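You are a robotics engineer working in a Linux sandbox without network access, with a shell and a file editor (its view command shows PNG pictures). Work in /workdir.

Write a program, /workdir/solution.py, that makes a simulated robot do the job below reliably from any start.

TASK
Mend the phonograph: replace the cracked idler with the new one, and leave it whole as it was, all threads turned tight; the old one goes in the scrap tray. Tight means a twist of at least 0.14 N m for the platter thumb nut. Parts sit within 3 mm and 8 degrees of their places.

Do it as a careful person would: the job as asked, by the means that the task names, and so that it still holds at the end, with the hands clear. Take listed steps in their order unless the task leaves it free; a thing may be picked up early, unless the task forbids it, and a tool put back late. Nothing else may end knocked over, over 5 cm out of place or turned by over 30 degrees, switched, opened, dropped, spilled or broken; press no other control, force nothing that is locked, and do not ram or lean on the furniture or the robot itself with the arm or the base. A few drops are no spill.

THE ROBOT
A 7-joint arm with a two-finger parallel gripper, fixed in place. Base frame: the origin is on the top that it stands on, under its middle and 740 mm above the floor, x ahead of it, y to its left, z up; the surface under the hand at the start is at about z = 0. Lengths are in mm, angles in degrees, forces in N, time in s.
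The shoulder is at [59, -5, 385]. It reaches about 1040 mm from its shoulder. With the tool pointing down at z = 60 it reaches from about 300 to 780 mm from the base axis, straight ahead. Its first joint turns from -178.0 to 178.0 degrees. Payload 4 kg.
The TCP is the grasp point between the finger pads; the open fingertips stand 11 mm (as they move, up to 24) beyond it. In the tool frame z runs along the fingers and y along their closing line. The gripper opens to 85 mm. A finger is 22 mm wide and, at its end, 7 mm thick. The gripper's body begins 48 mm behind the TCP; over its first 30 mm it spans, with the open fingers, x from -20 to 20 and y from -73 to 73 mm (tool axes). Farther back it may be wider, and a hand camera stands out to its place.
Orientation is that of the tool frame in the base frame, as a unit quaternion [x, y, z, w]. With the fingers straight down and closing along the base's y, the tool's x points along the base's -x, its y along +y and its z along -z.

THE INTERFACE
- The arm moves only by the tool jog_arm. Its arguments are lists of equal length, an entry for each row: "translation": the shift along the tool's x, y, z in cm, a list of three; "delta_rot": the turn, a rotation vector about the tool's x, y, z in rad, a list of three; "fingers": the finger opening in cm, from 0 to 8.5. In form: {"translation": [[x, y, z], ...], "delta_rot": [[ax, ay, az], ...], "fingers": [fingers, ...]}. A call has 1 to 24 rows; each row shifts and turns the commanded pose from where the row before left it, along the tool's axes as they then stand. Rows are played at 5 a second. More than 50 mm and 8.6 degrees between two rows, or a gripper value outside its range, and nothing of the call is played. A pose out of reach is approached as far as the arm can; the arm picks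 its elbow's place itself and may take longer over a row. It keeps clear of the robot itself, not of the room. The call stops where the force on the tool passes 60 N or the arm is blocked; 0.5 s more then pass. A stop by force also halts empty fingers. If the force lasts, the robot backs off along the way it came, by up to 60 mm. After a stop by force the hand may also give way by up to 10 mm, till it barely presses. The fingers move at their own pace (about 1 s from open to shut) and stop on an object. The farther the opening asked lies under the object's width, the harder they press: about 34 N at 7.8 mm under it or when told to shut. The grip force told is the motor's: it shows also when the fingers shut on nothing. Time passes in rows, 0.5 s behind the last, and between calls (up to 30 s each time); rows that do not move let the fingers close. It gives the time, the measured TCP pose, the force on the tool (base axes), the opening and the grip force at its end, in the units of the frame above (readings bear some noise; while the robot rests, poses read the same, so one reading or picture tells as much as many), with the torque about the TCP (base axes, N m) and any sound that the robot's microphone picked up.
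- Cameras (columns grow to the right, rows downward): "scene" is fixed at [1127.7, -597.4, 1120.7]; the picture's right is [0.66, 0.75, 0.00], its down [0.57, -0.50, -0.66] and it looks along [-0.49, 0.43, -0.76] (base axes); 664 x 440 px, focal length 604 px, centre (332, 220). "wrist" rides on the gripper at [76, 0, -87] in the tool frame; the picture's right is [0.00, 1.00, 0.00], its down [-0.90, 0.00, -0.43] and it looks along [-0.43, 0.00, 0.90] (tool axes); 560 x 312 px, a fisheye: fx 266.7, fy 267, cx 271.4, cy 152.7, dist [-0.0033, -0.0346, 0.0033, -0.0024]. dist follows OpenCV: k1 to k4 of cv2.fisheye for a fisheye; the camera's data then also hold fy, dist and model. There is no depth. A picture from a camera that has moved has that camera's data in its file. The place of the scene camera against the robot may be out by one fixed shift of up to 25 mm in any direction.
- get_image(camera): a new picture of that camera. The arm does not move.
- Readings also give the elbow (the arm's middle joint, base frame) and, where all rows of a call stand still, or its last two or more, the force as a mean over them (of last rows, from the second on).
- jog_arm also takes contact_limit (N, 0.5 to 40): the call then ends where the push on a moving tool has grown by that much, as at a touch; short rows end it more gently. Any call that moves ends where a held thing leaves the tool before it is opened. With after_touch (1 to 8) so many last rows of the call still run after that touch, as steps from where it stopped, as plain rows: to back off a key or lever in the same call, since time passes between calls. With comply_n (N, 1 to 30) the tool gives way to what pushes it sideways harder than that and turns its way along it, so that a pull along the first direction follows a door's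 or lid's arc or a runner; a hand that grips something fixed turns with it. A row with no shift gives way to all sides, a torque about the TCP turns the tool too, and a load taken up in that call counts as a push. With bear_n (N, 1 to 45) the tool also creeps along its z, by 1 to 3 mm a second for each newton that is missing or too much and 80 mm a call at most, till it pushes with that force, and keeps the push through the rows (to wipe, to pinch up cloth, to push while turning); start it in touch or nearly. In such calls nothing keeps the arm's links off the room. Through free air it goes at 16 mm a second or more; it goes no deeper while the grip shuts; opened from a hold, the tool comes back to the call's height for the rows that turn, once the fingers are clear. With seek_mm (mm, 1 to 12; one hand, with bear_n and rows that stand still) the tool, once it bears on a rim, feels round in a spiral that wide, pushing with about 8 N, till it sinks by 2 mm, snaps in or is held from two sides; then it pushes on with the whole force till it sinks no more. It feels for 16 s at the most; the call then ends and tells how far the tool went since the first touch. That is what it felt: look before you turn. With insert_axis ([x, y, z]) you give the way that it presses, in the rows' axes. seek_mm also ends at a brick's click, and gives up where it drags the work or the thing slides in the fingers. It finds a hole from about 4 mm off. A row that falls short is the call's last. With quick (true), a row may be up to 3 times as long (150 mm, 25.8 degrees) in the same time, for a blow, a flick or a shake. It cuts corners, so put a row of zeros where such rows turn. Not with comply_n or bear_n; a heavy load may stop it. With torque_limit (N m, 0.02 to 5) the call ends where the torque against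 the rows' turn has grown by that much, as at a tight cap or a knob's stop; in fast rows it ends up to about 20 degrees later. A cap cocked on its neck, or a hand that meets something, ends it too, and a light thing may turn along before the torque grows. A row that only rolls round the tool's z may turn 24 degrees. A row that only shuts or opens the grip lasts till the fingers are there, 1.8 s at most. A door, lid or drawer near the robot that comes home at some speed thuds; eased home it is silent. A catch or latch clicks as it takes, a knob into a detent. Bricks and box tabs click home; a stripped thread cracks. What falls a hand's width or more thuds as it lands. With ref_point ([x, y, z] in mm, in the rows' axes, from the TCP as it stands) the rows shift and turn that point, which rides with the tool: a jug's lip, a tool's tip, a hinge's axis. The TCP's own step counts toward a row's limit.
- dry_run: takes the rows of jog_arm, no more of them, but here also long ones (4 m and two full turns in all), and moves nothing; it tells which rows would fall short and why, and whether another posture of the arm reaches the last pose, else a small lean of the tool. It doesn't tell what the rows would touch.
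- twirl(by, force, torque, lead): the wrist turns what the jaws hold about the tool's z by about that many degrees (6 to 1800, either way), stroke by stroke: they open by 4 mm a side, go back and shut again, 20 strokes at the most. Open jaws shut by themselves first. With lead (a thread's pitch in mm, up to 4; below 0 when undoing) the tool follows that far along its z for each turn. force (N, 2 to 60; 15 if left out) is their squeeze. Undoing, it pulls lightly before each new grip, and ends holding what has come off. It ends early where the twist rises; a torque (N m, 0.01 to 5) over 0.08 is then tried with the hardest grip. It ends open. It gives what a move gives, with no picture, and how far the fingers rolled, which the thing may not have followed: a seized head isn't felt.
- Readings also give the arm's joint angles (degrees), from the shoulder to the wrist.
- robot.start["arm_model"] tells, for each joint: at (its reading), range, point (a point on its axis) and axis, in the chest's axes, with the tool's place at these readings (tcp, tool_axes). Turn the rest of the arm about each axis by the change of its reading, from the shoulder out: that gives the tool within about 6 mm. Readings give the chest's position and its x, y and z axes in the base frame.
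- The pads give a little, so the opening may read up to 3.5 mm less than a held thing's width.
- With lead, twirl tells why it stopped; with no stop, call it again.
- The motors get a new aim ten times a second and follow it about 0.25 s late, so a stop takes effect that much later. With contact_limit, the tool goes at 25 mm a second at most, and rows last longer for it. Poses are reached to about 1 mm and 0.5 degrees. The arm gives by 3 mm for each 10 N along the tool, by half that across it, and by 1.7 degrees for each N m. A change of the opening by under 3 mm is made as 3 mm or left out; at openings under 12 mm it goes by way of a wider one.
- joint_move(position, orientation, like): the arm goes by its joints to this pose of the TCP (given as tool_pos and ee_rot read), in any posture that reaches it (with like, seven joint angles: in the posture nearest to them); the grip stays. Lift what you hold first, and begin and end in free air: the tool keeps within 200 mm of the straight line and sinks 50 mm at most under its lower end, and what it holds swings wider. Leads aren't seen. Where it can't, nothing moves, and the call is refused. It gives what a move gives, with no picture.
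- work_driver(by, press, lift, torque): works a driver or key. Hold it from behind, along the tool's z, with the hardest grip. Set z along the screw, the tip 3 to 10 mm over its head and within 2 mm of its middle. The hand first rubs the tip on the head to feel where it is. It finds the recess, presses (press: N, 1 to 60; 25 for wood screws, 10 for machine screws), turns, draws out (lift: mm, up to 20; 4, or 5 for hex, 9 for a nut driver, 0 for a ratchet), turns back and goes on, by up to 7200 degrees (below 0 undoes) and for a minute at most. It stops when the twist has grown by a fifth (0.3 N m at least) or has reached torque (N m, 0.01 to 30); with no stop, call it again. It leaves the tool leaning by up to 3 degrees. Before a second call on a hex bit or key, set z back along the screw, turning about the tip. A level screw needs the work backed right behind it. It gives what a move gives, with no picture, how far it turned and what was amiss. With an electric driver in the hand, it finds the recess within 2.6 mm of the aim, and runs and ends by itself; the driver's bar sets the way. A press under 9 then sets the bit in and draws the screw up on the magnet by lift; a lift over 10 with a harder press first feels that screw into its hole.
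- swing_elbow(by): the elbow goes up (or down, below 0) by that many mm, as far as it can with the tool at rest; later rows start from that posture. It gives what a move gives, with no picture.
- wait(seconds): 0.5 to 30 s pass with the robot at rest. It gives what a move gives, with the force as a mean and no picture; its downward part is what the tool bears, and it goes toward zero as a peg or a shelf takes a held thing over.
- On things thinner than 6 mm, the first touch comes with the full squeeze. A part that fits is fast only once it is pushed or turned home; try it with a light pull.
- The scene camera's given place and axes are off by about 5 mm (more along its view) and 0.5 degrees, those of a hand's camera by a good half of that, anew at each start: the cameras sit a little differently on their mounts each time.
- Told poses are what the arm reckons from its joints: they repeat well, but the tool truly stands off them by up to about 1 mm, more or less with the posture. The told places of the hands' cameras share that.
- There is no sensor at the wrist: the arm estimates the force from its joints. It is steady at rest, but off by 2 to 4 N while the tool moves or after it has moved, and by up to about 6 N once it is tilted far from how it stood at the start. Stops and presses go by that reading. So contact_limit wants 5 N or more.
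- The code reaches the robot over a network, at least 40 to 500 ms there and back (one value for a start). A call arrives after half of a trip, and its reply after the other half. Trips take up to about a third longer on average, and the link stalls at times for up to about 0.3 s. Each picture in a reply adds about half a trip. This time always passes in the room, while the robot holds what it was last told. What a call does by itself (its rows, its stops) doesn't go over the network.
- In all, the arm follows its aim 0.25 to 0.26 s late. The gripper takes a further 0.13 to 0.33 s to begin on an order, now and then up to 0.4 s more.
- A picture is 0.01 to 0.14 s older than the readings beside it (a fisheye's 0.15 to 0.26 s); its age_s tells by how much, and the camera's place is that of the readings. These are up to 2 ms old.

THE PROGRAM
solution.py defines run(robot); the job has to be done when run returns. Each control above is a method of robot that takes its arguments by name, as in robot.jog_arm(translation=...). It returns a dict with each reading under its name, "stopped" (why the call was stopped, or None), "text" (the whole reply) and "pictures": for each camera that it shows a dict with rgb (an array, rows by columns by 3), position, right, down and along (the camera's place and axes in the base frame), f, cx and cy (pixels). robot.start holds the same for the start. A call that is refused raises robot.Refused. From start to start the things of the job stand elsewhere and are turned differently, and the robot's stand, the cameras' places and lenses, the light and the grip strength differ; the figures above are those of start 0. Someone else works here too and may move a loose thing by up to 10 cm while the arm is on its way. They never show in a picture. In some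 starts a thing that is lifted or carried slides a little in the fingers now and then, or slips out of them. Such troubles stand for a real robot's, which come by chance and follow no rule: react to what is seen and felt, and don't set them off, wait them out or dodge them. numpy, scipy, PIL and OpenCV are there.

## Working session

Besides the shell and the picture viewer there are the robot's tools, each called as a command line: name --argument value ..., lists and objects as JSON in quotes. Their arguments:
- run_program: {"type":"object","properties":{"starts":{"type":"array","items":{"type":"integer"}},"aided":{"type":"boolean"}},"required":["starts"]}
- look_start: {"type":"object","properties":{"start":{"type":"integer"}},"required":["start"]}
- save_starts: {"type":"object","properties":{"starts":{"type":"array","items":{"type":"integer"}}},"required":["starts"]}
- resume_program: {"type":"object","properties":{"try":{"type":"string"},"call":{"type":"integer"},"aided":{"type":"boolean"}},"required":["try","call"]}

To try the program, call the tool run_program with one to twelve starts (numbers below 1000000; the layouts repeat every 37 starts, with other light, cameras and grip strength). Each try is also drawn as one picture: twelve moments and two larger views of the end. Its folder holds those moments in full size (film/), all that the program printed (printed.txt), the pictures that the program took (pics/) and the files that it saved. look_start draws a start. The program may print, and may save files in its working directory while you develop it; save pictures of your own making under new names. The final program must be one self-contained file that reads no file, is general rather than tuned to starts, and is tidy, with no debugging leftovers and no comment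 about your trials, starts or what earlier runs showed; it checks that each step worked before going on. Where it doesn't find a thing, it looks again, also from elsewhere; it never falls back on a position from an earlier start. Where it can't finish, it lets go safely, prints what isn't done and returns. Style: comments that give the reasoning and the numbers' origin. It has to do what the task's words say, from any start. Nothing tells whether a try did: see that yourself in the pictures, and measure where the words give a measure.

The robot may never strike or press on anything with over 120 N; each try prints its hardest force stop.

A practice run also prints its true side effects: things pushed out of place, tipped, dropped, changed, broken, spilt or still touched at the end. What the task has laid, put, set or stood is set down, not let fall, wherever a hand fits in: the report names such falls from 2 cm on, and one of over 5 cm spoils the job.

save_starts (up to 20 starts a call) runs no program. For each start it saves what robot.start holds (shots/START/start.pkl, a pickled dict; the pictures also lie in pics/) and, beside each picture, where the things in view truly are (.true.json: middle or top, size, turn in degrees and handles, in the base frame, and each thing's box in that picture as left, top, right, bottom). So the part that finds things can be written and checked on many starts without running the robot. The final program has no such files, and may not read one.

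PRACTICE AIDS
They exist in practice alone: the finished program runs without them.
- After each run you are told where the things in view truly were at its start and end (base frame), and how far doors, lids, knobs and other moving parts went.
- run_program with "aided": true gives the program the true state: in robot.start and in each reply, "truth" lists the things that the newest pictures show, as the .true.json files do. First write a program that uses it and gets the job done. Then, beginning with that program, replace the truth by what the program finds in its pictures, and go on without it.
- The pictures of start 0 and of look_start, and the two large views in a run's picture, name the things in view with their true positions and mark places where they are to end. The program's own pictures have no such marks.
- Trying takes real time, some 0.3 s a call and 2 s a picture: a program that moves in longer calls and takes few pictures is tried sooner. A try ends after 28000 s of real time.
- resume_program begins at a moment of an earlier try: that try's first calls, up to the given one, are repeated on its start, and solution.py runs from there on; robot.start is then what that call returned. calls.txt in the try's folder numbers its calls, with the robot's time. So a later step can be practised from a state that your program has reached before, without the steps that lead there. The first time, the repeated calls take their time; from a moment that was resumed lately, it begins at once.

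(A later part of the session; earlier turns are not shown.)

```bash
cd /workdir && cat src/c_view.py
```

```text
# ------------------------------------------------------------------ pictures

class View:
    """A picture and its camera.  `mount` corrects the told pose by a shift (mm) and a
    turn (rad) in the camera's own axes, `gains` take out the colour cast, and `hand`
    (TCP, tool frame, opening) tells what the fingers hide."""

    def __init__(self, picture, mount=np.zeros(6), gains=np.ones(3), hand=None):
        self.lens, self.gains, self.hand = picture, gains, hand
        self.told_position = np.array(picture["position"], float)
        self.told_axes = np.array([picture[k] for k in ("right", "down", "along")], float)
        self.rgb = np.asarray(picture["rgb"], np.float32)
        self.set_mount(mount)

    def set_mount(self, mount):
        self.position = self.told_position + mount[:3] @ self.told_axes
        self.axes = Rot.from_rotvec(mount[3:]).as_matrix() @ self.told_axes

    def behind_fingers(self, points):
        """Whether a line of sight meets the palm, a finger (11 mm either side of the
        tool's middle) or the links that slope back from it.  The margins are 3 mm."""
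        tcp, frame, opening = self.hand
        eye, rays = (self.position - tcp) @ frame, (points - self.position) @ frame
        hidden = np.zeros(points.shape[:-1], bool)
        for x in (11, 4, -4, -11):
            share = (x - eye[0]) / np.minimum(rays[..., 0], -1e-6)
            aside = np.abs(eye[1] + share * rays[..., 1]) - opening / 2
            z = eye[2] + share * rays[..., 2]
            finger = (aside > -3) & (z < tip_reach(opening) + 3 - 1.2 * np.maximum(aside - 12, 0))
            hidden |= (share < 1) & (finger | (z < -35))
        return hidden

    def colours(self, points):
        """RGB at a 2-D array of base-frame points; NaN where they are out of sight."""
        lens = self.lens
        q = (points - self.position) @ self.axes.T
        off_axis = np.hypot(q[..., 0], q[..., 1]) + 1e-9
        angle = np.arctan2(off_axis, q[..., 2])
        if "dist" in lens:
            scale = angle * np.polyval([*lens["dist"][::-1], 1], angle ** 2) / off_axis
        else:
            scale = 1 / np.maximum(q[..., 2], 1e-6)
        # The told centre counts from a pixel's corner, the array from its middle.
        u = lens["f"] * scale * q[..., 0] + lens["cx"] - 0.5
        v = lens.get("fy", lens["f"]) * scale * q[..., 1] + lens["cy"] - 0.5
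        rows, columns = self.rgb.shape[:2]
        # The fisheye's image circle ends 63 degrees off its axis.
        seen = (angle < np.radians(61)) & (u > 1) & (u < columns - 2) & (v > 1) & (v < rows - 2)
        if self.hand:
            seen &= ~self.behind_fingers(points)
        rgb = cv2.remap(self.rgb, u.astype(np.float32), v.astype(np.float32), cv2.INTER_CUBIC)
        # Glare has lost the colour cast, so the gains fade out there.  A few grey levels
        # are added so that grain in the dark does not pass for colour.
        gains = 1 + (self.gains - 1) * (1 - glare(rgb)[..., None])
        return np.where(seen[..., None], np.maximum(rgb, 0) * gains + 5, np.nan)


def lightness(rgb):
    return np.log(rgb.mean(-1))


def darkness(rgb):
    return -lightness(rgb)


def warmth(rgb):
    """With the platter's mat taken as grey: table -0.3 to -0.5, steel and the black
    hand -0.15 to 0, the deck's plate 0.1, brass and the tray over 0.5."""
    return np.log(rgb[..., 0] / rgb[..., 2])


def redness(rgb):
    return np.log(rgb[..., 0] / rgb[..., 1])


def yellowness(rgb):
    """Over 0.3 for the tray, also where it glares; under 0.15 for wood and the plate."""
    return np.log(rgb[..., 1] ** 2 / (rgb[..., 0] * rgb[..., 2]))


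def glare(rgb):
    return ramp(np.minimum(rgb[..., 0], rgb[..., 1]), 225, 250)


def ramp(values, low, high):
    return np.clip((values - low) / (high - low), 0, 1)


def grid(centre, half, step, z):
    """Points of a level square round `centre`; the first index runs along x."""
    ticks = np.arange(-half, half + step / 2, step)
    x, y = np.meshgrid(centre[0] + ticks, centre[1] + ticks, indexing="ij")
    return np.stack([x, y, np.full_like(x, z, float)], -1)


def ring_mean(values, inner, outer, step):
    """The mean over a ring round each cell; NaN where under 60 % of it is in view."""
    reach = np.arange(-int(outer / step), int(outer / step) + 1) * step
    radius = np.hypot(*np.meshgrid(reach, reach))
    ring = ((radius >= inner) & (radius <= outer)).astype(np.float32)
    total, share = (cv2.filter2D(v.astype(np.float32), -1, ring / ring.sum(),
                                 borderType=cv2.BORDER_CONSTANT)
                    for v in (np.nan_to_num(values), np.isfinite(values)))
    return np.where(share > 0.6, total / np.maximum(share, 0.6), np.nan)


@dataclass(frozen=True)
class Rim:
    """A level circle on a part, across which `feature` falls going outward.  It shows
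    between the angles `arc`, counted either way from the side that faces the camera."""
    radius: float
    height: float
    feature: object
    arc: tuple = (0, 180)

    def edges(self, view, foot, window):
        """Outward normals, and how far along each the steepest fall lies (NaN: none)."""
        angles = np.arange(-178, 180, 4)
        angles = angles[(abs(angles) >= self.arc[0]) & (abs(angles) <= self.arc[1])]
        normals = unit(angles + bearing(view.position - foot)).T
        normals = np.c_[normals, np.zeros(len(angles))]
        offsets, step = np.linspace(-window, window, 41, retstep=True)
        points = foot + [0, 0, self.height] + normals[:, None] * (self.radius + offsets)[:, None]
        profile = self.feature(view.colours(points))
        seen = np.isfinite(profile).all(1)
        if not seen.any():
            return normals[seen], np.zeros(0)
        fall = -ndimage.gaussian_filter1d(profile[seen], max(1, 0.5 / step), order=1, mode="nearest")
        peak = fall.argmax(1)
        inner = np.clip(peak, 1, 39)
        before, top, after = (fall[np.arange(len(fall)), inner + k] for k in (-1, 0, 1))
        found = offsets[inner] + step * (before - after) / (2 * (before - 2 * top + after) - 1e-9)
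        return normals[seen], np.where((peak == inner) & (top > 0.03 * step), found, np.nan)


def fit_rims(view, rims, foot):
    """The place of a part, refined on its rims, and the share of them that it explains."""
    foot = np.array(foot, float)
    for window in (max(4.0, rims[0].radius / 7), 3.0, 2.0):
        normals, offsets = map(np.concatenate, zip(*(r.edges(view, foot, window) for r in rims)))
        found = np.isfinite(offsets)
        if found.sum() < 20:
            return foot, 0.0
        # Blur moves an edge the same way all round, so a common growth is fitted too.
        model = np.c_[normals[found, :2], np.ones(found.sum())]
        fit = optimize.least_squares(lambda x: np.r_[model @ x - offsets[found], x[2]],
                                     np.zeros(3), loss="cauchy", f_scale=window / 8)
        foot[:2] += fit.x[:2]
    return foot, np.sum(np.abs(fit.fun[:-1]) < 0.5) / len(offsets)
```

```bash
cd /workdir && cat src/d_find.py
```

```text
# ----------------------------------------------------------------- the things
# Each spot_* function scores a level view for its thing: about 1 where the thing
# stands alone, under 0.5 elsewhere.  The radii are those of the things, with a gap
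# where a slanting view shows their sides.

def off_table(rgb):
    return ramp(warmth(rgb), -0.28, -0.16)


def brass(rgb):
    return ramp(warmth(rgb), 0.15, 0.4)


def yellow(rgb):
    return ramp(yellowness(rgb), 0.17, 0.25) * ramp(warmth(rgb), 0.1, 0.2)


def spot_deck(rgb, step):
    """The platter's mat, an evenly dark disc on the cream plate, with the deck's red
    case round it; the robot's dark foot has no red near."""
    light = lightness(rgb)
    mat = ring_mean(light, 45, 72, step)
    spread = np.sqrt(np.maximum(ring_mean(light ** 2, 45, 72, step) - mat ** 2, 0))
    red = ring_mean(ramp(redness(rgb), 0.3, 0.5), 90, 190, step)
    return ((ring_mean(light, 86, 100, step) - mat - 1.5 * spread) / 0.7
            + 0.5 * ramp(np.nan_to_num(red), 0, 0.02) - 0.25)


def spot_platter(rgb, step):
    return ring_mean(off_table(rgb), 40, 83, step) - ring_mean(off_table(rgb), 88, 108, step)


def spot_nut(rgb, step):
    return ring_mean(brass(rgb), 0, 11, step) - 1.5 * ring_mean(brass(rgb), 24, 32, step)


def spot_cap(rgb, step):
    return (ring_mean(off_table(rgb) - brass(rgb), 0, 6, step)
            - 1.5 * ring_mean(off_table(rgb), 15, 22, step))


def spot_new_idler(rgb, step):
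    """Black and steel but for its bush, with a tyre darker than the table round it."""
    island = (ring_mean(off_table(rgb) - brass(rgb), 9, 19, step)
              - ring_mean(off_table(rgb), 32, 40, step))
    tyre = ring_mean(lightness(rgb), 30, 38, step) - ring_mean(lightness(rgb), 17, 23, step)
    return 0.65 * island + 0.35 * ramp(tyre, 0.1, 0.35)


def spot_old_idler(rgb, step):
    brown = ramp(redness(rgb), 0.06, 0.16) * (1 - yellow(rgb))
    return ring_mean(brown, 10, 17, step) - ring_mean(brown, 28, 36, step)


def spot_tray(rgb, step):
    """A yellow 120 x 100 rectangle at any turn.  Cells out of sight count for nothing,
    so the edges that do show fix its place.  Its floor may glare nearly white."""
    tray = np.maximum(yellow(rgb), glare(rgb))
    votes = np.nan_to_num(2 * tray - 1).astype(np.float32)
    cells = grid((0, 0), 80, step, 0)[..., :2]
    shapes = [ramp(60 - abs(cells @ unit(yaw)), -2, 2) * ramp(50 - abs(cells @ unit(yaw + 90)), -2, 2)
              for yaw in range(0, 180, 10)]
    covered = np.max([cv2.filter2D(votes, -1, s / s.sum()) for s in shapes], axis=0)
    return 1.1 * covered - 2 * ring_mean(np.nan_to_num(tray), 90, 105, step)


def sheen(rgb):
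    """Sets bare steel off from the table whether it mirrors the sky or the hand."""
    return warmth(rgb) + 0.5 * lightness(rgb)


@dataclass(frozen=True)
class Thing:
    """Sizes in mm, measured in pictures and by touch.  Heights count from its foot."""
    name: str
    radius: float
    height: float
    spot: object
    level: float           # the height at which `spot` looks
    rims: tuple = ()
    width: float = 0.0     # where the fingers take it
    tips: float = 2.3      # how high the fingertips then stay


MAT = Rim(79.5, 32, darkness, (0, 120))
DECK = Thing("deck", 175, 130, spot_deck, 95, (Rim(MAT.radius, 95, darkness, MAT.arc),))
TRAY = Thing("scrap tray", 80, 22, spot_tray, 14)
PLATTER = Thing("platter", 85, 48, spot_platter, 32, (MAT,), width=38, tips=34.5)
NUT = Thing("thumb nut", 14, 17, spot_nut, 14,
            (Rim(12.7, 14.8, warmth, (100, 180)), Rim(13.3, 0.5, warmth, (0, 80))), width=28)
CAP = Thing("cap", 8, 11, spot_cap, 10, (Rim(8, 10.3, sheen),), width=16)
NEW_IDLER = Thing("new idler", 22, 12, spot_new_idler, 9, (Rim(16.3, 9, lightness),), width=44)
OLD_IDLER = Thing("cracked idler", 22, 12, spot_old_idler, 9, (Rim(16, 7.9, warmth),), width=44)

# The height of each part's foot in the whole phonograph.
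SEAT = {DECK: 0.0, PLATTER: 63.0, NUT: 111.0, OLD_IDLER: 63.0, NEW_IDLER: 63.0, CAP: 75.0}
# How much higher it stands when it is set on top of its pin.
ON_TOP = {PLATTER: 55.5, NUT: 11.0, OLD_IDLER: 19.5, NEW_IDLER: 19.5, CAP: 8.0}


def spot(view, thing, near, within, allowed=None):
    """The best score for a thing within that distance of `near`, and its foot there."""
    step = float(np.clip(thing.radius / 12, 1.5, 4))
    points = grid(near, within + thing.radius + 25, step, near[2] + thing.level)
    score = np.nan_to_num(thing.spot(view.colours(points), step))
    score *= np.linalg.norm(points[..., :2] - near[:2], axis=-1) <= within
    if allowed:
        score *= allowed(points)
    score = ndimage.gaussian_filter(np.maximum(score, 0), 0.7)
    best = np.unravel_index(score.argmax(), score.shape)
    return score[best], at(points[best], near[2])


def mat_colour(views, spindle):
    points = grid(spindle, 70, 4, SEAT[PLATTER] + MAT.height)
    radius = np.linalg.norm(points[..., :2] - spindle[:2], axis=-1)
    return np.nanmedian([view.colours(points)[(radius > 45) & (radius < 70)] for view in views], axis=(0, 1))


def fallen_platter(views, near, mat_light):
    """The foot and axis of the platter however it lies, or None: a circle is fitted to
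    the lines of sight that graze the mat, which is the largest patch of dark grey."""
    points, eyes, rays = grid(near, 260, 2, 70), [np.zeros((0, 3))], [np.zeros((0, 3))]
    for view in views:
        rgb = cv2.GaussianBlur(view.colours(points), (3, 3), 0)
        grey = (abs(warmth(rgb)) < 0.17) & (abs(redness(rgb)) < 0.12) & (lightness(rgb) < mat_light + 0.4)
        patches, count = ndimage.label(ndimage.binary_opening(grey, np.ones((7, 7))))
        if count:
            mat = patches == 1 + np.bincount(patches.ravel())[1:].argmax()
            hull = cv2.fillConvexPoly(np.uint8(mat), cv2.convexHull(cv2.findNonZero(np.uint8(mat))), 1)
            in_sight = ndimage.minimum_filter(np.isfinite(rgb[..., 0]), 13, mode="constant")
            rays.append(points[mat & in_sight & ~ndimage.binary_erosion(hull)] - view.position)
            eyes.append(np.tile(view.position, (len(rays[-1]), 1)))
    eyes, rays = np.concatenate(eyes), np.concatenate(rays)
    if len(rays) < 200:
        return None

    def spokes(x):
        """From a circle's middle x[:3] to where the rays meet its plane, of slope x[3:]."""
        normal = np.r_[x[3:], 1]
        return eyes + rays * ((x[:3] - eyes) @ normal / (rays @ normal))[:, None] - x[:3]

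    x = np.r_[np.median(eyes + rays, axis=0), 0, 0]
    for scale in (20, 5, 1.5):
        fit = optimize.least_squares(lambda x: np.linalg.norm(spokes(x), axis=1) - MAT.radius, x,
                                     loss="cauchy", f_scale=scale, x_scale=[1, 1, 1, 0.02, 0.02])
        x = fit.x
    fitting = spokes(x)[abs(fit.fun) < 3]
    sectors = np.unique(np.degrees(np.arctan2(fitting[:, 1], fitting[:, 0])) // 15)
    log("fallen platter", x, len(fitting) / len(rays), len(sectors))  # DEV
    if len(fitting) < 0.6 * len(rays) or len(sectors) < 16 or not 20 < x[2] < 180:
        return None
    axis = np.r_[x[3:], 1] / np.linalg.norm(np.r_[x[3:], 1])
    return x[:3] - MAT.height * axis, axis


def calibrate(views, spindle):
    """Fit the hand camera's mount to the mat's edge as seen from several heights and
    sides.  Returns the mount, the spindle's place and the share of the edge that fits."""
    level = SEAT[PLATTER] + MAT.height
    # How far off the mount may be (mm, rad), the place (free) and the mat's radius.
    spread = np.r_[4, 4, 8, 0.008, 0.008, 0.008, 1e3, 1e3, 0.5]
    start = values = np.r_[np.zeros(6), spindle[:2], MAT.radius]
    for window in (14, 5, 2.5):
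        foot, rays, looked = at(values[6:8], SEAT[PLATTER]), [], 0
        for view in views:
            view.set_mount(values[:6])
            normals, offsets = MAT.edges(view, foot, window)
            edge = at(foot, level) + normals * (MAT.radius + offsets)[:, None]
            rays.append((edge[np.isfinite(offsets)] - view.position) @ view.axes.T)
            looked += len(offsets)

        def misfit(x):
            gaps = []
            for view, own in zip(views, rays):
                view.set_mount(x[:6])
                ways = own @ view.axes
                edge = view.position + ways * (level - view.position[2]) / ways[:, 2:]
                gaps.append(np.linalg.norm(edge[:, :2] - x[6:8], axis=1) - x[8])
            return np.concatenate([(x - start) / spread, *gaps])

        fit = optimize.least_squares(misfit, values, loss="soft_l1", f_scale=0.3,
                                     x_scale=np.minimum(spread, 4))
        values = fit.x
    return values[:6], values[6:8], np.sum(np.abs(fit.fun[9:]) < 1) / max(looked, 1)


class Room:
    """A height map of the table: bare top, low things, the deck, and all the rest,
    which counts as tall: the leaflet, the robot's stand, and what lies off the table."""

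    STEP, LOW, PLATE, TALL = 5.0, 22.0, 58.0, 300.0
    # The deck as boxes in mm from the spindle, x towards the tonearm (middle, half sizes,
    # top): its case, the motor's shaft with the idler's stud, the spindle, the tonearm.
    BOXES = (((30, 0), (138, 106), PLATE), ((-40, -35), (12, 20), 83),
             ((0, 0), (6, 6), 119), ((126, 0), (18, 90), 122))

    def __init__(self, views, places):
        self.places = places
        self.points = grid((400, 0), 900, self.STEP, 0)
        # One clear sight of the top is enough: in other views something may hide it.
        bare = np.any([cv2.blur((warmth(v.colours(self.points)) < -0.22) * 1.0, (3, 3)) > 0.6
                       for v in views], axis=0)

        def misfit(yaw):
            """The deck is turned the way that leaves bare top round it and none within it."""
            outside = self.beyond(self.BOXES[0], yaw)
            return 2 * bare[outside < 0].mean() - bare[(outside > 15) & (outside < 40)].mean()

        self.yaw = min(range(0, 360, 2), key=misfit)
        outside = self.beyond(self.BOXES[0], self.yaw)
        # Seen from aside, the deck hides up to 45 mm of the top round it.
        rest = ~bare & (outside > 45)
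        if TRAY in places:
            rest &= self.distance(places[TRAY]) > TRAY.radius + 5
        tall = ndimage.minimum_filter(rest, 13, mode="nearest")
        tall = ndimage.binary_dilation(tall, np.ones((3, 3)), 10, rest)
        self.fixed = np.select([tall, ~bare], [self.TALL, self.LOW], 0.0)
        for box in self.BOXES:
            self.fixed[self.beyond(box, self.yaw) < 0] = box[2]
        self.top = (outside > 0) & ~ndimage.minimum_filter(tall, 5)
        self.leeway = ndimage.distance_transform_edt(~tall) * self.STEP

    def beyond(self, box, yaw):
        offsets = (self.points[..., :2] - self.places[DECK][:2]) @ np.c_[unit(yaw), unit(yaw + 90)]
        return np.max(np.abs(offsets - box[0]) - box[1], axis=-1)

    def distance(self, place):
        return np.linalg.norm(self.points[..., :2] - place[:2], axis=-1)

    def read(self, values, points):
        cells = np.rint((points[..., :2] - self.points[0, 0, :2]) / self.STEP).astype(int)
        cells = np.clip(cells, 0, len(values) - 1)
        return values[cells[..., 0], cells[..., 1]]

    def on_table(self, points):
        return self.read(self.top, points)

    def block(self, place, radius):
        self.fixed = np.maximum(self.fixed, self.LOW * (self.distance(place) < radius))

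    def heights(self, without=None):
        """The map with the loose things at their present places, one of them left out."""
        heights = self.fixed.copy()
        if without in self.places:
            heights[(self.distance(self.places[without]) < without.radius + 12) & (heights <= self.LOW)] = 0
        for thing, foot in self.places.items():
            if thing not in (without, DECK):
                distance = self.distance(foot)
                tops = np.where((thing is PLATTER) & (distance > PLATTER.width / 2 + 3), MAT.height, thing.height)
                heights = np.maximum(heights, (foot[2] + tops) * (distance < thing.radius))
        return heights

    def highest(self, heights, radius):
        """For each cell, the highest thing on the table within that distance."""
        cells = 2 * int(radius / self.STEP + 0.5) + 1
        return cv2.dilate(np.where(heights < self.TALL, heights, 0),
                          cv2.getStructuringElement(cv2.MORPH_ELLIPSE, (cells, cells)))
```

```bash
cd /workdir && sed -n 1,420p src/e_job.py
```

```text
# ------------------------------------------------------- looking and handling

HOVER = 55.0    # from this far back the camera sees a part clear of the fingers
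PITCHES = (0, 4, -4, 8, -8, 12, -12, 16, -16, 20, 25, 30, 35, 40, 45)
# The hand as balls (x, y, z in the tool frame; radius): links, camera, wrist.
HAND = ((0, 55, -35, 20), (0, -55, -35, 20), (75, 0, -85, 55), (0, 0, -150, 55))
SWEEP = 140.0   # all of these stay within this radius of the tool's axis


def tilt(axis, heading):
    """The pitch at which the fingers lie along an axis, seen across that heading."""
    return -float(np.degrees(np.arctan2(axis[:2] @ unit(heading), axis[2])))


@dataclass
class Hold:
    part: Thing
    pitch: float
    offset: np.ndarray          # the part's foot in the tool frame
    seen: np.ndarray = None     # the same as the camera saw it when the fingers had shut

    @classmethod
    def plan(cls, part, pitch):
        """A leaning finger's lower corner keeps the height of a straight one's end, and
        the tool's axis crosses the part's 4 mm over its top: the pads then cover most."""
        tilt = np.radians(abs(pitch))
        crossing = part.height + 4
        from_tips = (crossing - part.tips - 11 * np.sin(tilt)) / np.cos(tilt)
        return cls(part, pitch, np.array([0, 0, tip_reach(part.width) - from_tips])
                   - crossing * tool_frame(0, pitch)[2])

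    def tcp(self, foot, heading):
        return foot - tool_frame(heading, self.pitch) @ self.offset


class Handler:
    """Finds things, picks them up, carries them and sets them down."""

    def __init__(self, robot):
        self.robot = robot
        self.arm = Arm(robot)
        eye = View(robot.start["pictures"]["wrist"])
        self.eye_place = (eye.told_position - self.arm.pos) @ self.arm.frame
        self.eye_axes = eye.told_axes @ self.arm.frame
        self.mount, self.gains, self.mat_light = np.zeros(6), np.ones(3), None
        self.places = {}        # where each thing's foot was last seen or set
        self.missed = {}        # the same for things that are no longer there
        self.room = None
        self.stations = []      # points from which the hand camera sees the whole table
        self.kept_free = None   # where the platter is to go
        self.hold = None

    def seated(self, part):
        return part in self.places and self.places[part][2] > Room.LOW

    # ---- looking

    def look(self):
        """A picture of the hand camera.  The hand's pose is taken from the camera's,
        which is read after the arm has settled."""
        view = View(self.robot.get_image(camera="wrist")["pictures"]["wrist"], self.mount, self.gains)
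        frame = view.told_axes.T @ self.eye_axes
        view.hand = (view.told_position - frame @ self.eye_place, frame, self.arm.width)
        keep(self, view)  # DEV
        return view

    def look_round(self, point, rolls=(-144, -72, 0, 72, 144)):
        """Pictures at several rolls of the hand: each shows a band along the closing line."""
        arm, views = self.arm, []
        if arm.wrist_roll() * rolls[0] < 0:
            rolls = rolls[::-1]
        for roll in rolls:
            arm.move(point, arm.outward(point) + roll, rest=2)
            views.append(self.look())
        return views

    def station(self, place, z=380.0):
        """A point over a place, or as near as the arm gets at that height, which clears
        the 265 mm leaflet."""
        arm = self.arm
        reach = np.clip(np.linalg.norm((place - arm.shoulder)[:2]), 340, 600)
        return at(arm.shoulder[:2] + reach * unit(arm.outward(place)), z)

    def best(self, views, thing, near=None, within=1000):
        """Where a thing scores best in these views, or None."""
        near = at(self.arm.shoulder, 0) if near is None else near
        allowed = self.room.on_table if self.room and thing is not DECK and near[2] < 10 else None
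        score, foot = max((spot(v, thing, near, within, allowed) for v in views), key=lambda hit: hit[0])
        log("best", thing.name, score, foot)  # DEV
        return foot if score > 0.62 else None

    def search(self, thing):
        """Look for a thing round its last place, then from the stations.  A part that has
        fallen on the deck is fetched down, so that it ends on the table either way."""
        arm, room = self.arm, self.room
        if thing in self.places:
            self.missed[thing] = self.places.pop(thing)
        last = self.missed.get(thing)
        tries = [(point, None, 1000) for point in self.stations]
        if last is not None:
            # From 230 mm up the cap is still 14 pixels wide.
            reach = room.distance(arm.shoulder)
            free = (room.leeway > SWEEP) & (reach > 320) & (reach < 700)
            nearest = room.points[free][room.distance(last)[free].argmin()]
            tries.insert(0, (at(nearest, 230), at(last, 0), 300))
        self.rise(max(200 - arm.aim[2], 0))
        self.open(OPEN)
        self.untwist()
        for point, near, within in tries:
            self.travel(point, arm.outward(point) + arm.wrist_roll())
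            views = self.look_round(point)
            fallen = self.find_fallen(views, thing, point if near is None else near)
            if fallen:
                return self.salvage(thing, *fallen)
            foot = self.best(views, thing, near, within)
            if foot is not None:
                self.places[thing] = foot
                return
        raise Trouble(f"the {thing.name} is not to be seen")

    def find_fallen(self, views, part, near):
        if part is PLATTER:
            pose = fallen_platter(views, near, self.mat_light)
            return pose if pose and pose[0][2] > 8 else None

    def hover(self, part, foot, heading, pitch):
        """Go where the open fingers point at a part, and look."""
        self.open(part.width + 16)
        self.untwist()
        self.travel(Hold.plan(part, pitch).tcp(foot, heading) - HOVER * tool_frame(heading, pitch)[:, 2],
                    heading, pitch)
        return self.look()

    def measure(self, view, thing, near):
        """A thing's place by its rims (None: not there), and whether the view was
        straight enough and the fit good enough to work by it."""
        foot, share = fit_rims(view, thing.rims, near)
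        if share < 0.8:
            found = self.best([view], thing, near, 110)
            if found is None:
                return None, False
            foot, share = fit_rims(view, thing.rims, found)
        log("measure", thing.name, foot, share, "last", near, "tcp", self.arm.pos, self.arm.reply["joint angles"])  # DEV
        return foot, share > 0.55 and np.linalg.norm(foot - near) < 8

    def locate(self, part, pitch=None):
        """Hover over a part on the table and measure its place; returns the stance."""
        for _ in range(5):
            if part not in self.places:
                self.search(part)
            last = self.places[part]
            stance = self.stance(part, last, pitch)
            foot, sure = self.measure(self.hover(part, last, *stance), part, last)
            if foot is None:
                self.search(part)
                continue
            self.places[part] = foot
            if sure:
                return stance
        raise Trouble(f"the {part.name} cannot be made out")

    # ---- planning

    def stance(self, part, foot, pitch=None, headings=None, axis=UP):
        """The heading and pitch that reach a part with the most room for the hand.  The
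        pitch counts from the part's axis, which has to lean along the heading."""
        arm, room = self.arm, self.room
        outward = arm.outward(foot)
        span = part.width / 2 + 12
        balls = np.array([(0, span, 15, 10), (0, -span, 15, 10), *HAND], float)
        heights = room.heights(part)
        near = (room.distance(foot) < 220) & (heights > foot[2] + part.tips + 2)
        columns = np.r_[np.c_[room.points[near][:, :2], heights[near]], [[0, 0, 0]]]
        options = []
        for heading in outward + np.arange(-135, 136, 15) if headings is None else headings:
            for lean in PITCHES if pitch is None else [pitch]:
                tool_pitch = lean + tilt(axis, heading)
                frame = tool_frame(heading, tool_pitch)
                tcp = foot - frame @ Hold.plan(part, lean).offset
                if all(arm.reaches(tcp + up * UP, heading, tool_pitch) for up in (0, 80)):
                    gaps = (tcp + balls[:, :3] @ frame.T)[:, None] - columns
                    gaps[..., 2] = np.maximum(gaps[..., 2], 0)
                    gaps = np.linalg.norm(gaps, axis=-1).min(1) - balls[:, 3]
                    cost = (abs(wrap(heading - outward)) + 15 * abs(lean) + 30 * abs(tilt(axis, heading + 90))
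                            + np.sum(np.maximum(20 - gaps, 0) ** 2))
                    options.append((cost, heading, lean))
                    break
        if not options:
            raise OutOfReach(f"the {part.name} is out of reach")
        return min(options)[1:]

    def parking(self, part, near, pitches):
        """Bare table near a place, with room for the hand, in reach at these pitches and
        by a way that is wide enough.  Nearer than 340 mm the wrist stands straight."""
        arm, room = self.arm, self.room
        free = ndimage.distance_transform_edt(room.heights(part) == 0) * room.STEP
        reach = room.distance(arm.shoulder)
        cost = (room.distance(near) + 5 * np.maximum(part.radius + 65 - free, 0)
                + 3 * np.maximum(SWEEP + 10 - room.leeway, 0) + 10 * np.maximum(340 - reach, 0))
        # The robot's mast stands behind its shoulder.
        usable = (free > part.radius + 12) & (reach > 275) & (reach < 830) & (room.points[..., 0] > 80)
        if part is not PLATTER and self.seated(PLATTER):
            cost += 10 * np.maximum(PLATTER.radius + 80 - room.distance(self.kept_free), 0)
        width = min(part.radius + 15, room.read(room.leeway, near))
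        for foot in room.points[usable][np.argsort(cost[usable])]:
            poses = [(Hold.plan(part, p).tcp(foot, heading), heading, p)
                     for p in pitches for heading in [arm.outward(foot) + 135 * (p < 0)]]
            if (all(arm.reaches(tcp + up * UP, *rest) for tcp, *rest in poses for up in (0, 130))
                    and room.read(room.leeway, self.route(near[:2], foot[:2])).min() >= width):
                return foot
        raise Trouble(f"there is no room for the {part.name}")

    def route(self, start, goal, under=None):
        """A way with one bend: off tall things, within the arm's ring of reach, and
        rather round what is `under` than over it."""
        room, shoulder = self.room, self.arm.shoulder[:2]
        bends = grid((start + goal) / 2, 240, 20, 0).reshape(-1, 1, 3)[..., :2]
        shares = np.linspace(0, 1, 60)[:, None]
        ways = np.concatenate([start + shares * (bends - start), bends + shares * (goal - bends)], 1)
        reach = np.linalg.norm(ways - shoulder, axis=-1)
        ends = reach[0, [0, -1]]
        tight = (np.maximum(SWEEP - room.read(room.leeway, ways), 0) / 20) ** 2
        beyond = np.maximum(min(300, *ends) - reach, 0) + np.maximum(reach - max(680, *ends), 0)
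        steps = np.linalg.norm(np.diff(ways, axis=1), axis=-1)
        over = 0 if under is None else room.read(under, ways) / 40
        cost = (steps * (1 + tight + beyond + over)[:, 1:]).sum(1)
        return ways[np.argmin(cost + 0.01 * np.ptp(steps, axis=1))]

    # ---- moving

    def open(self, opening):
        if self.arm.fingers != opening:
            self.arm.set_fingers(opening)

    def travel(self, goal, heading, pitch=0.0):
        """Go to a pose over the table, no higher than what lies on the way demands."""
        arm, room, hold = self.arm, self.room, self.hold
        path = [goal]
        if np.linalg.norm((goal - arm.aim)[:2]) > 25:
            heights = room.heights(hold and hold.part)
            # A load passes 14 mm over things and bare fingers 25, with 20 mm to spare
            # sideways.  The links and the camera are wider, but ride higher.
            radius, drop = (hold.part.radius, hold.offset[2] + 14) if hold else (45, 50)
            under = room.highest(heights, radius + 20)
            way = self.route(arm.aim[:2], goal[:2], under if hold else None)
            lean = max(np.radians(abs(pitch)), np.linalg.norm(split_frame(arm.aim_frame)[1]))
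            need = np.max([room.read(under, way) + drop + 10 * lean,
                           room.read(room.highest(heights, 90), way) + 5 + 50 * lean,
                           room.read(room.highest(heights, SWEEP), way) - 20 + 110 * lean], axis=0)
            if max(arm.aim[2], goal[2]) > room.TALL:
                need[room.read(room.leeway, way) < 85] = room.TALL + 10
            # Rise once and sink once; rows cut corners, so each step is widened by one row.
            need = np.minimum(np.maximum.accumulate(need), np.maximum.accumulate(need[::-1])[::-1])
            floor = min(arm.aim[2], goal[2]) if hold else np.linspace(arm.aim[2], goal[2], len(way))
            path = [*np.c_[way, np.maximum(need, floor)], goal]
        arm.move(path, heading, pitch, step=15 if hold else 30, rest=2)

    def rise(self, by, **options):
        self.arm.move(self.arm.aim + by * UP, **options)

    def untwist(self):
        """Set a turned-over wrist right, high over the table: the hand swings wide."""
        arm = self.arm
        if arm.twisted():
            point = self.station(self.places[DECK])
            self.travel(point, split_frame(arm.aim_frame)[0] + wrap(arm.outward(point) - arm.outward(arm.aim)))
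            if arm.twisted():
                arm.unfold(point, arm.outward(point))

    # ---- holding

    def held_foot(self):
        return self.arm.pos + self.arm.frame @ self.hold.offset

    def holds(self, part):
        return abs(self.arm.width - part.width) < 2.5

    def check_hold(self):
        if not self.holds(self.hold.part):
            raise Trouble(f"the {self.hold.part.name} slipped out of the fingers")

    def seen_in_hand(self):
        view = self.look()
        tcp, frame, _ = view.hand
        foot, share = fit_rims(view, self.hold.part.rims, tcp + frame @ self.hold.offset)
        return (foot - tcp) @ frame, share

    def check_slide(self):
        """A part that stays put reads the same within 1 mm.  One that has sunk in the
        fingers seems to have come towards the camera by three quarters of that; it is
        still true to its pin.  A tilt spoils the fit, and the part has to be taken afresh."""
        seen, share = self.seen_in_hand()
        shift = (seen - self.hold.seen)[0]
        log("in hand", seen - self.hold.seen, share)  # DEV
        if share < 0.55 or not -1.3 < shift < (1.3 if self.hold.part is PLATTER else 4.5):
            raise Trouble(f"the {self.hold.part.name} slid in the fingers")
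        if shift > 1.3:
            self.hold.offset += shift / 0.75 * -self.arm.frame[2]

    def reach_down(self, part, heading, pitch):
        """From the hover, put the open fingers round the part just measured."""
        if not self.arm.follow(Hold.plan(part, pitch).tcp(self.places[part], heading), step=5, contact_limit=8):
            raise Trouble(f"the fingers met something on their way to the {part.name}")

    def close_on(self, part, heading, pitch):
        arm = self.arm
        self.reach_down(part, heading, pitch)
        arm.set_fingers(0)
        log("grip", part.name, arm.pos, arm.width, arm.force, arm.reply["grip_force"])  # DEV
        if not self.holds(part):
            raise Trouble(f"the fingers missed the {part.name}")
        # Closing centres the part between the pads, or the hand on the part.
        arm.resync()
        self.hold = Hold(part, pitch, arm.frame.T @ (self.places[part] - arm.pos) * [1, 0, 1])
        self.hold.seen = self.seen_in_hand()[0]

    def lift_clear(self):
        """Straight up till the held part is 12 mm over whatever stands beneath it."""
        room, foot = self.room, self.held_foot()
        beneath = room.read(room.highest(room.heights(self.hold.part), self.hold.part.radius + 5), foot)
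        self.rise(max(beneath + 12 - foot[2], 5), step=5)
        self.check_hold()

    def carry(self, foot, heading):
        self.travel(self.hold.tcp(foot, heading), heading, self.hold.pitch)
        self.check_hold()

    def lower(self, z, limit=6):
        """Let the held part down till it touches or its foot is at z; returns its height."""
        arm = self.arm
        arm.follow(arm.aim + [0, 0, z - self.held_foot()[2]], step=2.5, contact_limit=limit)
        log("lower", self.hold.part.name, self.held_foot(), arm.force, arm.width, arm.reply["stopped"])  # DEV
        self.check_hold()
        return self.held_foot()[2]

    def let_go(self, z, spare=16):
        """Leave the held part where it is, resting at height z."""
        part = self.hold.part
        self.places[part] = at(self.held_foot(), z)
        self.hold = None
        self.open(part.width + spare)
        self.rise(HOVER)

    def park(self, *pitches):
        """Set the held part on the table, where it can be taken at these pitches too."""
        part, pitch = self.hold.part, self.hold.pitch
        near, before = self.held_foot(), 0
        for _ in range(3):
            foot = self.parking(part, near, (pitch, *pitches))
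            self.carry(foot + [0, 0, 25], self.stance(part, foot, pitch)[0])
            touch = self.lower(-5)
            # An early touch is something in the way, unless it comes at the same
            # height elsewhere: then the part hangs lower in the fingers.
            if touch < 8 or abs(touch - before) < 3:
                return self.let_go(0)
            before = touch
            self.room.block(foot, part.radius)
            self.rise(25)
        raise Trouble(f"no free place takes the {part.name}")

    def salvage(self, part, foot, axis):
        """Take a part from where it has fallen and set it on the table.  Its place is
        known to some 3 mm only, so the fingers open wide and stop at a touch."""
        arm = self.arm
        heading, pitch = self.stance(part, foot, axis=axis)
        hold, lean = Hold.plan(part, pitch), pitch + tilt(axis, heading)
        frame = tool_frame(heading, lean)
        tcp = foot - frame @ hold.offset
        self.open(part.width + 16)
        self.travel(tcp - HOVER * frame[:, 2], heading, lean)
        self.look()  # DEV
        if not arm.follow(tcp, step=4, contact_limit=6):
            arm.move(arm.aim - 2.5 * frame[:, 2])
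        arm.set_fingers(0)
        log("salvage", part.name, foot, axis, heading - arm.outward(foot), pitch, lean, "short", (tcp - arm.pos) @ frame[:, 2], arm.width)  # DEV
        if not self.holds(part):
            raise Trouble(f"the fingers missed the fallen {part.name}")
        arm.resync()
        self.hold = hold
        self.lift_clear()
        arm.move(arm.aim, heading, pitch)
        self.park()

    def pick(self, part, pitch=None):
        """Pick a part off the table; with `pitch`, so that it is upright at that pitch."""
        try:
            stance = self.locate(part, pitch)
        except OutOfReach:
            if pitch is None:
                raise
            # Too far out for that pitch: take it as the arm can, and set it nearer.
            self.pick(part)
            self.park(pitch)
            stance = self.locate(part, pitch)
        self.close_on(part, *stance)
        self.rise(25, step=10)
        self.check_hold()


# -------------------------------------------------------------------- the job

STROKE = 280.0  # degrees of the nut for each grip; the last joint has 350
THREAD = 6.0    # the nut runs six turns of 1 mm from where its thread catches
TIGHT = 0.14    # N m, from the task


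class Job(Handler):
    def __init__(self, robot):
        super().__init__(robot)
        self.spindle = self.stud = None
        self.stances = {}       # the heading and pitch for each part on its pin

    def survey(self):
        """Find the phonograph, calibrate the hand camera on it, and map the table."""
        arm = self.arm
        self.room = None
        deck = self.best([View(self.robot.start["pictures"]["scene"])], DECK)
        arm.move(at(arm.pos, max(arm.pos[2], 380)))
```

```bash
cd /workdir && sed -n 420,800p src/e_job.py
```

```text
        arm.move(at(arm.pos, max(arm.pos[2], 380)))
        if deck is None:
            deck = self.best(self.look_round(arm.aim), DECK)
        if deck is None:
            raise Trouble("the phonograph is not to be seen")
        over = self.station(deck)
        arm.move(over, split_frame(arm.frame)[0] + wrap(arm.outward(over) - arm.outward(arm.pos)))
        arm.unfold(over, arm.outward(over) - 90)
        views = self.look_round(over)
        deck = self.best(views, DECK, deck, 200)
        if deck is None:
            raise Trouble("the phonograph is not to be seen from above")
        mat = mat_colour(views, deck)
        self.gains, self.mat_light = self.gains * (mat.mean() - 5) / (mat - 5), lightness(mat)
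        self.mount, deck, _ = calibrate(views, deck)
        close = (self.look_round(at(deck, 230), (-120, 0, 120))
                 + self.look_round(at(deck, 170), (-90, 0, 90)))
        self.mount, self.spindle, share = calibrate(views + close, deck)
        log("calibrated", self.mount[:3], np.degrees(self.mount[3:]), self.spindle, share, self.gains)  # DEV
        if share < 0.7:
            raise Trouble("the platter's outline does not fit")
        for view in views:
            view.gains = self.gains
        for thing in (DECK, PLATTER, NUT):
            self.places[thing] = self.seat(thing)

        # The table runs on beyond what this station shows: look again from its other end.
        room = Room(views, self.places)
        reach = room.distance(arm.shoulder)
        ends = (650, 900) if room.read(reach, self.spindle) < 500 else (200, 450)
        other = self.station(room.points[(room.fixed == 0) & (reach > ends[0]) & (reach < ends[1])].mean(0))
        arm.move(at(arm.aim, 310))
        views += self.look_round(other)
        self.stations = [over, other]
        for thing in (TRAY, NEW_IDLER):
            foot = self.best(views, thing)
            if foot is not None:
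                self.places[thing] = foot
            self.room = Room(views, self.places)
        dump_room(self)  # DEV
        self.stances[NUT] = arm.outward(self.spindle), 0
        self.plan_platter()

    def plan_platter(self):
        """The platter is hardest to find room for; held at a pitch it goes farther out."""
        for pitch in (0, 4, 8, 12, 16):
            try:
                self.kept_free = self.parking(PLATTER, self.seat(PLATTER), [pitch])
                self.stances[PLATTER] = self.stance(PLATTER, self.seat(PLATTER), pitch)
                return
            except Trouble:
                continue
        raise Trouble("there is no room for the platter")

    # ---- parts on their pins

    def seat(self, part):
        return at(self.spindle if part in (DECK, PLATTER, NUT) else self.stud, SEAT[part])

    def sight_seat(self, part):
        """Hover over a part's seat and measure its pin anew on the wheel that is on it."""
        wheel = DECK if part in (PLATTER, NUT) else OLD_IDLER if self.seated(OLD_IDLER) else NEW_IDLER
        near = self.seat(wheel)
        for _ in range(3):
            foot, sure = self.measure(self.hover(part, at(near, SEAT[part]), *self.stances[part]), wheel, near)
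            if sure:
                setattr(self, "spindle" if wheel is DECK else "stud", foot[:2])
                return
            near = near if foot is None else foot
        raise Trouble(f"the seat of the {part.name} cannot be made out")

    def strain(self, way, done):
        """Pull (1) or push (-1) along a pin till `done` or 48 N.  The arm bends aside
        under such a load, by 0.15 mm for each newton; that is taken out step by step."""
        arm = self.arm
        rest, z = arm.force, arm.pos[2]
        for _ in range(30):
            load = arm.force - rest
            if abs(load[2]) > 48:
                break
            arm.follow(arm.aim + at(0.15 * load, 1.5 * way))
            log("strain", arm.pos, arm.force, arm.width)  # DEV
            if done(arm.pos[2] - z):
                return True
        return False

    def feel_top(self, xy, z, heading, pitch):
        """Touch a top expected at z with the shut fingertips; returns its height."""
        arm = self.arm
        self.open(0)
        tips = tip_reach(0) * tool_frame(heading, pitch)[:, 2]
        arm.move(at(xy, z + 12) - tips, heading, pitch, rest=1)
        arm.follow(arm.aim - [0, 0, 17], step=2, contact_limit=6)
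        log("top", arm.pos + tips, arm.force, arm.reply["stopped"])  # DEV
        return (arm.pos + tips)[2]

    def take_off(self, part):
        """Take a part off its pin."""
        self.sight_seat(part)
        self.places[part] = self.seat(part)
        if part is NUT:
            self.unscrew()
        else:
            self.close_on(part, *self.stances[part])
        if part is CAP and not self.strain(1, lambda moved: moved > 3):
            raise Trouble("the cap does not come off")
        self.lift_clear()

    def put_on(self, part, rest, play, roll=0):
        """Fetch a part and slide it over its pin till its foot is `rest` over the seat."""
        arm = self.arm
        if self.seated(part):
            self.clear_away(part)
        heading, pitch = self.stances[part]
        heading += roll
        self.pick(part, pitch)
        seat = self.seat(part)
        self.carry(seat + [0, 0, ON_TOP[part] + 8], heading)
        # The bare steel cap does not stand out against the idler; its snap tells later.
        if part is not CAP:
            self.check_slide()
        mark("fit " + part.name, self)  # DEV
        arm.move(self.hold.tcp(seat + [0, 0, ON_TOP[part] + 5], heading), rest=1)
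        goal = seat[2] + rest
        # Where it stops short, circle with about 5 N on it, wider each time.
        for radius in (0.7, 1.4, 2.2, 3.0, None):
            z = self.lower(goal - 3, 8)
            if z < goal + play:
                return
            if radius:
                circle = [at(seat[:2] + radius * unit(a), z - 1.7) for a in range(0, 405, 45)]
                arm.follow([self.hold.tcp(p, heading) for p in circle], step=0.6)
        raise Trouble(f"the {part.name} does not go on")

    # ---- the thumb nut

    def stroke(self, turn, height):
        """Take the nut afresh at that height over its seat and turn it by that many
        degrees, anticlockwise if positive."""
        arm = self.arm
        self.open(NUT.width + 10)
        arm.roll_to(-turn / 2)
        heading = arm.outward(self.spindle) - turn / 2
        arm.move(Hold.plan(NUT, 0).tcp(self.seat(NUT) + [0, 0, height], heading), heading)
        arm.set_fingers(0)
        if not self.holds(NUT):
            raise Trouble("the fingers missed the thumb nut")
        arm.roll_to(turn / 2)
        log("stroke", arm.pos, arm.force, arm.twist, arm.width, arm.reply["grip_force"], arm.reply["time_s"])  # DEV

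    def comes_away(self):
        """Try the nut with a light pull.  The arm's own give is under 3 mm at that."""
        arm = self.arm
        low, before = arm.aim, arm.pos[2]
        arm.follow(low + [0, 0, 12], step=1.5, contact_limit=7)
        if arm.pos[2] - before > 7:
            return True
        arm.move(low)
        return False

    def unscrew(self):
        self.reach_down(NUT, *self.stances[NUT])
        for count in range(1, 15):
            self.stroke(STROKE, min(count * STROKE / 360, THREAD))
            if self.comes_away():
                self.hold = Hold.plan(NUT, 0)
                return
        raise Trouble("the thumb nut does not come off")

    def twist_held(self):
        """The twist that the nut stands while the fingers slip round it.  The reading
        ripples by 0.15 N m every 23 degrees of roll, so it is averaged over two ripples
        and set against the same rolls with open fingers."""
        arm, means = self.arm, []
        for opening in (NUT.width + 10, 0):
            self.open(NUT.width + 10)
            arm.roll_to(28)
            self.open(opening)
            readings = []
            for roll in np.linspace(23, -19.2, 12):
                arm.roll_to(roll)
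                readings.append(arm.twist)
            means.append(np.mean(readings))
            log("twists", np.array(readings))  # DEV
        log("twist held", means[1] - means[0])  # DEV
        return means[1] - means[0]

    # ---- the steps; each may be begun again after a trouble

    def clear_away(self, part):
        if self.seated(part):
            self.take_off(part)
            self.park()
        self.locate(part)

    def find_stud(self):
        point = at(self.spindle, 200)
        self.travel(point, self.arm.outward(point))
        foot = self.best(self.look_round(point, (-45, 45)), OLD_IDLER, at(self.spindle, SEAT[OLD_IDLER]), 85)
        if foot is None:
            raise Trouble("the cracked idler is not to be seen")
        self.stud = foot[:2]
        self.places[OLD_IDLER], self.places[CAP] = self.seat(OLD_IDLER), self.seat(CAP)
        # The fingers close across the line to the spindle, clear of it and of the motor's shaft.
        inward = bearing(self.spindle - self.stud) + 10
        stance = self.stance(OLD_IDLER, foot, headings=(inward, inward + 180))
        self.stances.update(dict.fromkeys((OLD_IDLER, NEW_IDLER, CAP), stance))
        log("stud", self.stud, stance)  # DEV

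    def scrapped(self):
        """Its middle can lie 25 to 43 mm from the tray's, by the direction."""
        return (TRAY in self.places and OLD_IDLER in self.places
                and np.linalg.norm((self.places[OLD_IDLER] - self.places[TRAY])[:2]) < 45)

    def scrap_old_idler(self):
        if TRAY not in self.places:
            self.search(TRAY)
        if self.scrapped():
            return
        if self.seated(OLD_IDLER):
            self.take_off(OLD_IDLER)
        else:
            self.pick(OLD_IDLER)
        for _ in range(3):
            tray = self.places[TRAY]
            heading, pitch = self.stance(OLD_IDLER, at(tray, 4))
            # A lean of 16 degrees leaves the idler's middle 6 mm to settle.
            if abs(pitch - self.hold.pitch) > 16:
                self.park(pitch)
                self.pick(OLD_IDLER, pitch)
            self.hold.pitch = pitch
            # From a little way back the held idler does not hide the tray.
            self.carry(at(tray[:2] - 35 * unit(heading), 100), heading)
            self.places[TRAY] = self.sight_tray()
            if np.linalg.norm(self.places[TRAY] - tray) < 20:
                break
        self.carry(at(self.places[TRAY], 32), heading)
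        # The tray's floor is 4 mm over the table, its rim 22.
        if not 1.5 < self.lower(-2) < 16:
            raise Trouble("the cracked idler does not meet the tray's floor")
        self.let_go(0, spare=9)
        self.rise(50, rest=2)
        self.places[TRAY] = self.sight_tray()
        if not self.scrapped():
            raise Trouble("the cracked idler is not in the tray")

    def sight_tray(self):
        foot = self.best([self.look()], TRAY, self.places[TRAY], 130)
        if foot is None:
            del self.places[TRAY]
            raise Trouble("the scrap tray has gone from its place")
        return foot

    def fit_new_idler(self):
        # Off centre it hangs 11 mm high, far more than it can have slid unseen.
        self.put_on(NEW_IDLER, rest=0, play=5)
        self.let_go(SEAT[NEW_IDLER])
        stud = self.stud
        self.sight_seat(NEW_IDLER)
        # Seen at a slant, an idler that sits high seems shifted by half its height.
        if np.linalg.norm(self.stud - stud) > 3:
            self.stud = stud
            raise Trouble("the new idler is not down on its stud")

    def fit_cap(self):
        arm = self.arm
        self.put_on(CAP, rest=1.5, play=3)
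        self.let_go(SEAT[CAP])
        # The fingertips press it home: the pads alone hold only some 20 N along them.
        top = SEAT[CAP] + CAP.height
        loose = self.feel_top(self.stud, top, *self.stances[CAP])
        over = arm.aim + [0, 0, 6]
        snapped = self.strain(-1, lambda moved: "snap" in arm.reply["text"])
        arm.move(over)
        home = self.feel_top(self.stud, top, *self.stances[CAP])
        self.rise(HOVER)
        self.look()  # DEV
        if not snapped or home > top + 3:
            raise Trouble("the cap does not snap home")

    def fit_platter(self):
        # Off centre it jams 14 mm high or more.
        self.put_on(PLATTER, rest=0, play=7)
        self.let_go(SEAT[PLATTER])
        self.sight_seat(NUT)

    def start_nut(self):
        arm = self.arm
        self.put_on(NUT, rest=THREAD + 0.5, play=2.5, roll=STROKE / 2 - 5)
        self.rise(-1)
        arm.roll_to(-STROKE / 2)
        if self.comes_away():
            raise Trouble("the thumb nut's thread does not catch")
        self.places[NUT], self.hold = self.seat(NUT), None
        self.open(NUT.width + 10)

    def tighten_nut(self):
        """Run the nut down till the fingers slip on it, at about 0.25 N m."""
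        arm = self.arm
        height = THREAD - STROKE / 360
        for _ in range(12):
            height -= STROKE / 360
            self.stroke(-STROKE, max(height, 0))
            if height < 0 and self.twist_held() > TIGHT:
                break
        else:
            raise Trouble("the thumb nut does not get tight")
        self.open(NUT.width + 10)
        self.rise(25)
        top = SEAT[NUT] + NUT.height
        felt = self.feel_top(self.spindle, top, split_frame(arm.frame)[0], 0)
        self.rise(HOVER)
        if felt > top + 2:
            raise Trouble("the thumb nut is tight before it is down")

    # ---- troubles

    def free_hand(self):
        """After a trouble: set down what is still held, or find what was lost."""
        arm, hold = self.arm, self.hold
        arm.resync()
        if hold and self.holds(hold.part):
            self.lift_clear()
            return self.park()
        if hold:
            self.places[hold.part], self.hold = self.held_foot(), None
        self.open(min(arm.width + 16, OPEN))
        self.rise(np.clip(200 - arm.aim[2], 0, HOVER))
        if hold:
            self.search(hold.part)

    def perform(self, step):
        for attempt in range(7):
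            try:
                if attempt:
                    self.free_hand()
                step()
                return True
            except Trouble as trouble:
                print("Trouble:", trouble)
                log("TROUBLE", trouble); mark("trouble", self); self.look()  # DEV
        return False

    def withdraw(self):
        """Leave the hand empty, open and well over everything."""
        for _ in range(3):
            try:
                if self.hold:
                    self.free_hand()
                self.open(min(self.arm.width + 16, OPEN))
                self.rise(np.clip(250 - self.arm.aim[2], 0, 120))
                return self.open(OPEN)
            except Trouble as trouble:
                print("Trouble:", trouble)


def run(robot):
    job = Job(robot)
    steps = [("look over the table", job.survey),
             ("take off the thumb nut", lambda: job.clear_away(NUT)),
             ("take off the platter", lambda: job.clear_away(PLATTER)),
             ("find the cracked idler", job.find_stud),
             ("take off the cap", lambda: job.clear_away(CAP)),
             ("scrap the cracked idler", job.scrap_old_idler),
             ("fit the new idler", job.fit_new_idler),
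             ("fit the cap", job.fit_cap),
             ("fit the platter", job.fit_platter),
             ("start the thumb nut", job.start_nut),
             ("tighten the thumb nut", job.tighten_nut)]
    while steps:
        mark(steps[0][0], job)  # DEV
        if not job.perform(steps[0][1]):
            break
        steps.pop(0)
    job.withdraw()
    job.look()  # DEV
    print("Not done: " + ", ".join(name for name, _ in steps) if steps else "The phonograph is mended.")
```

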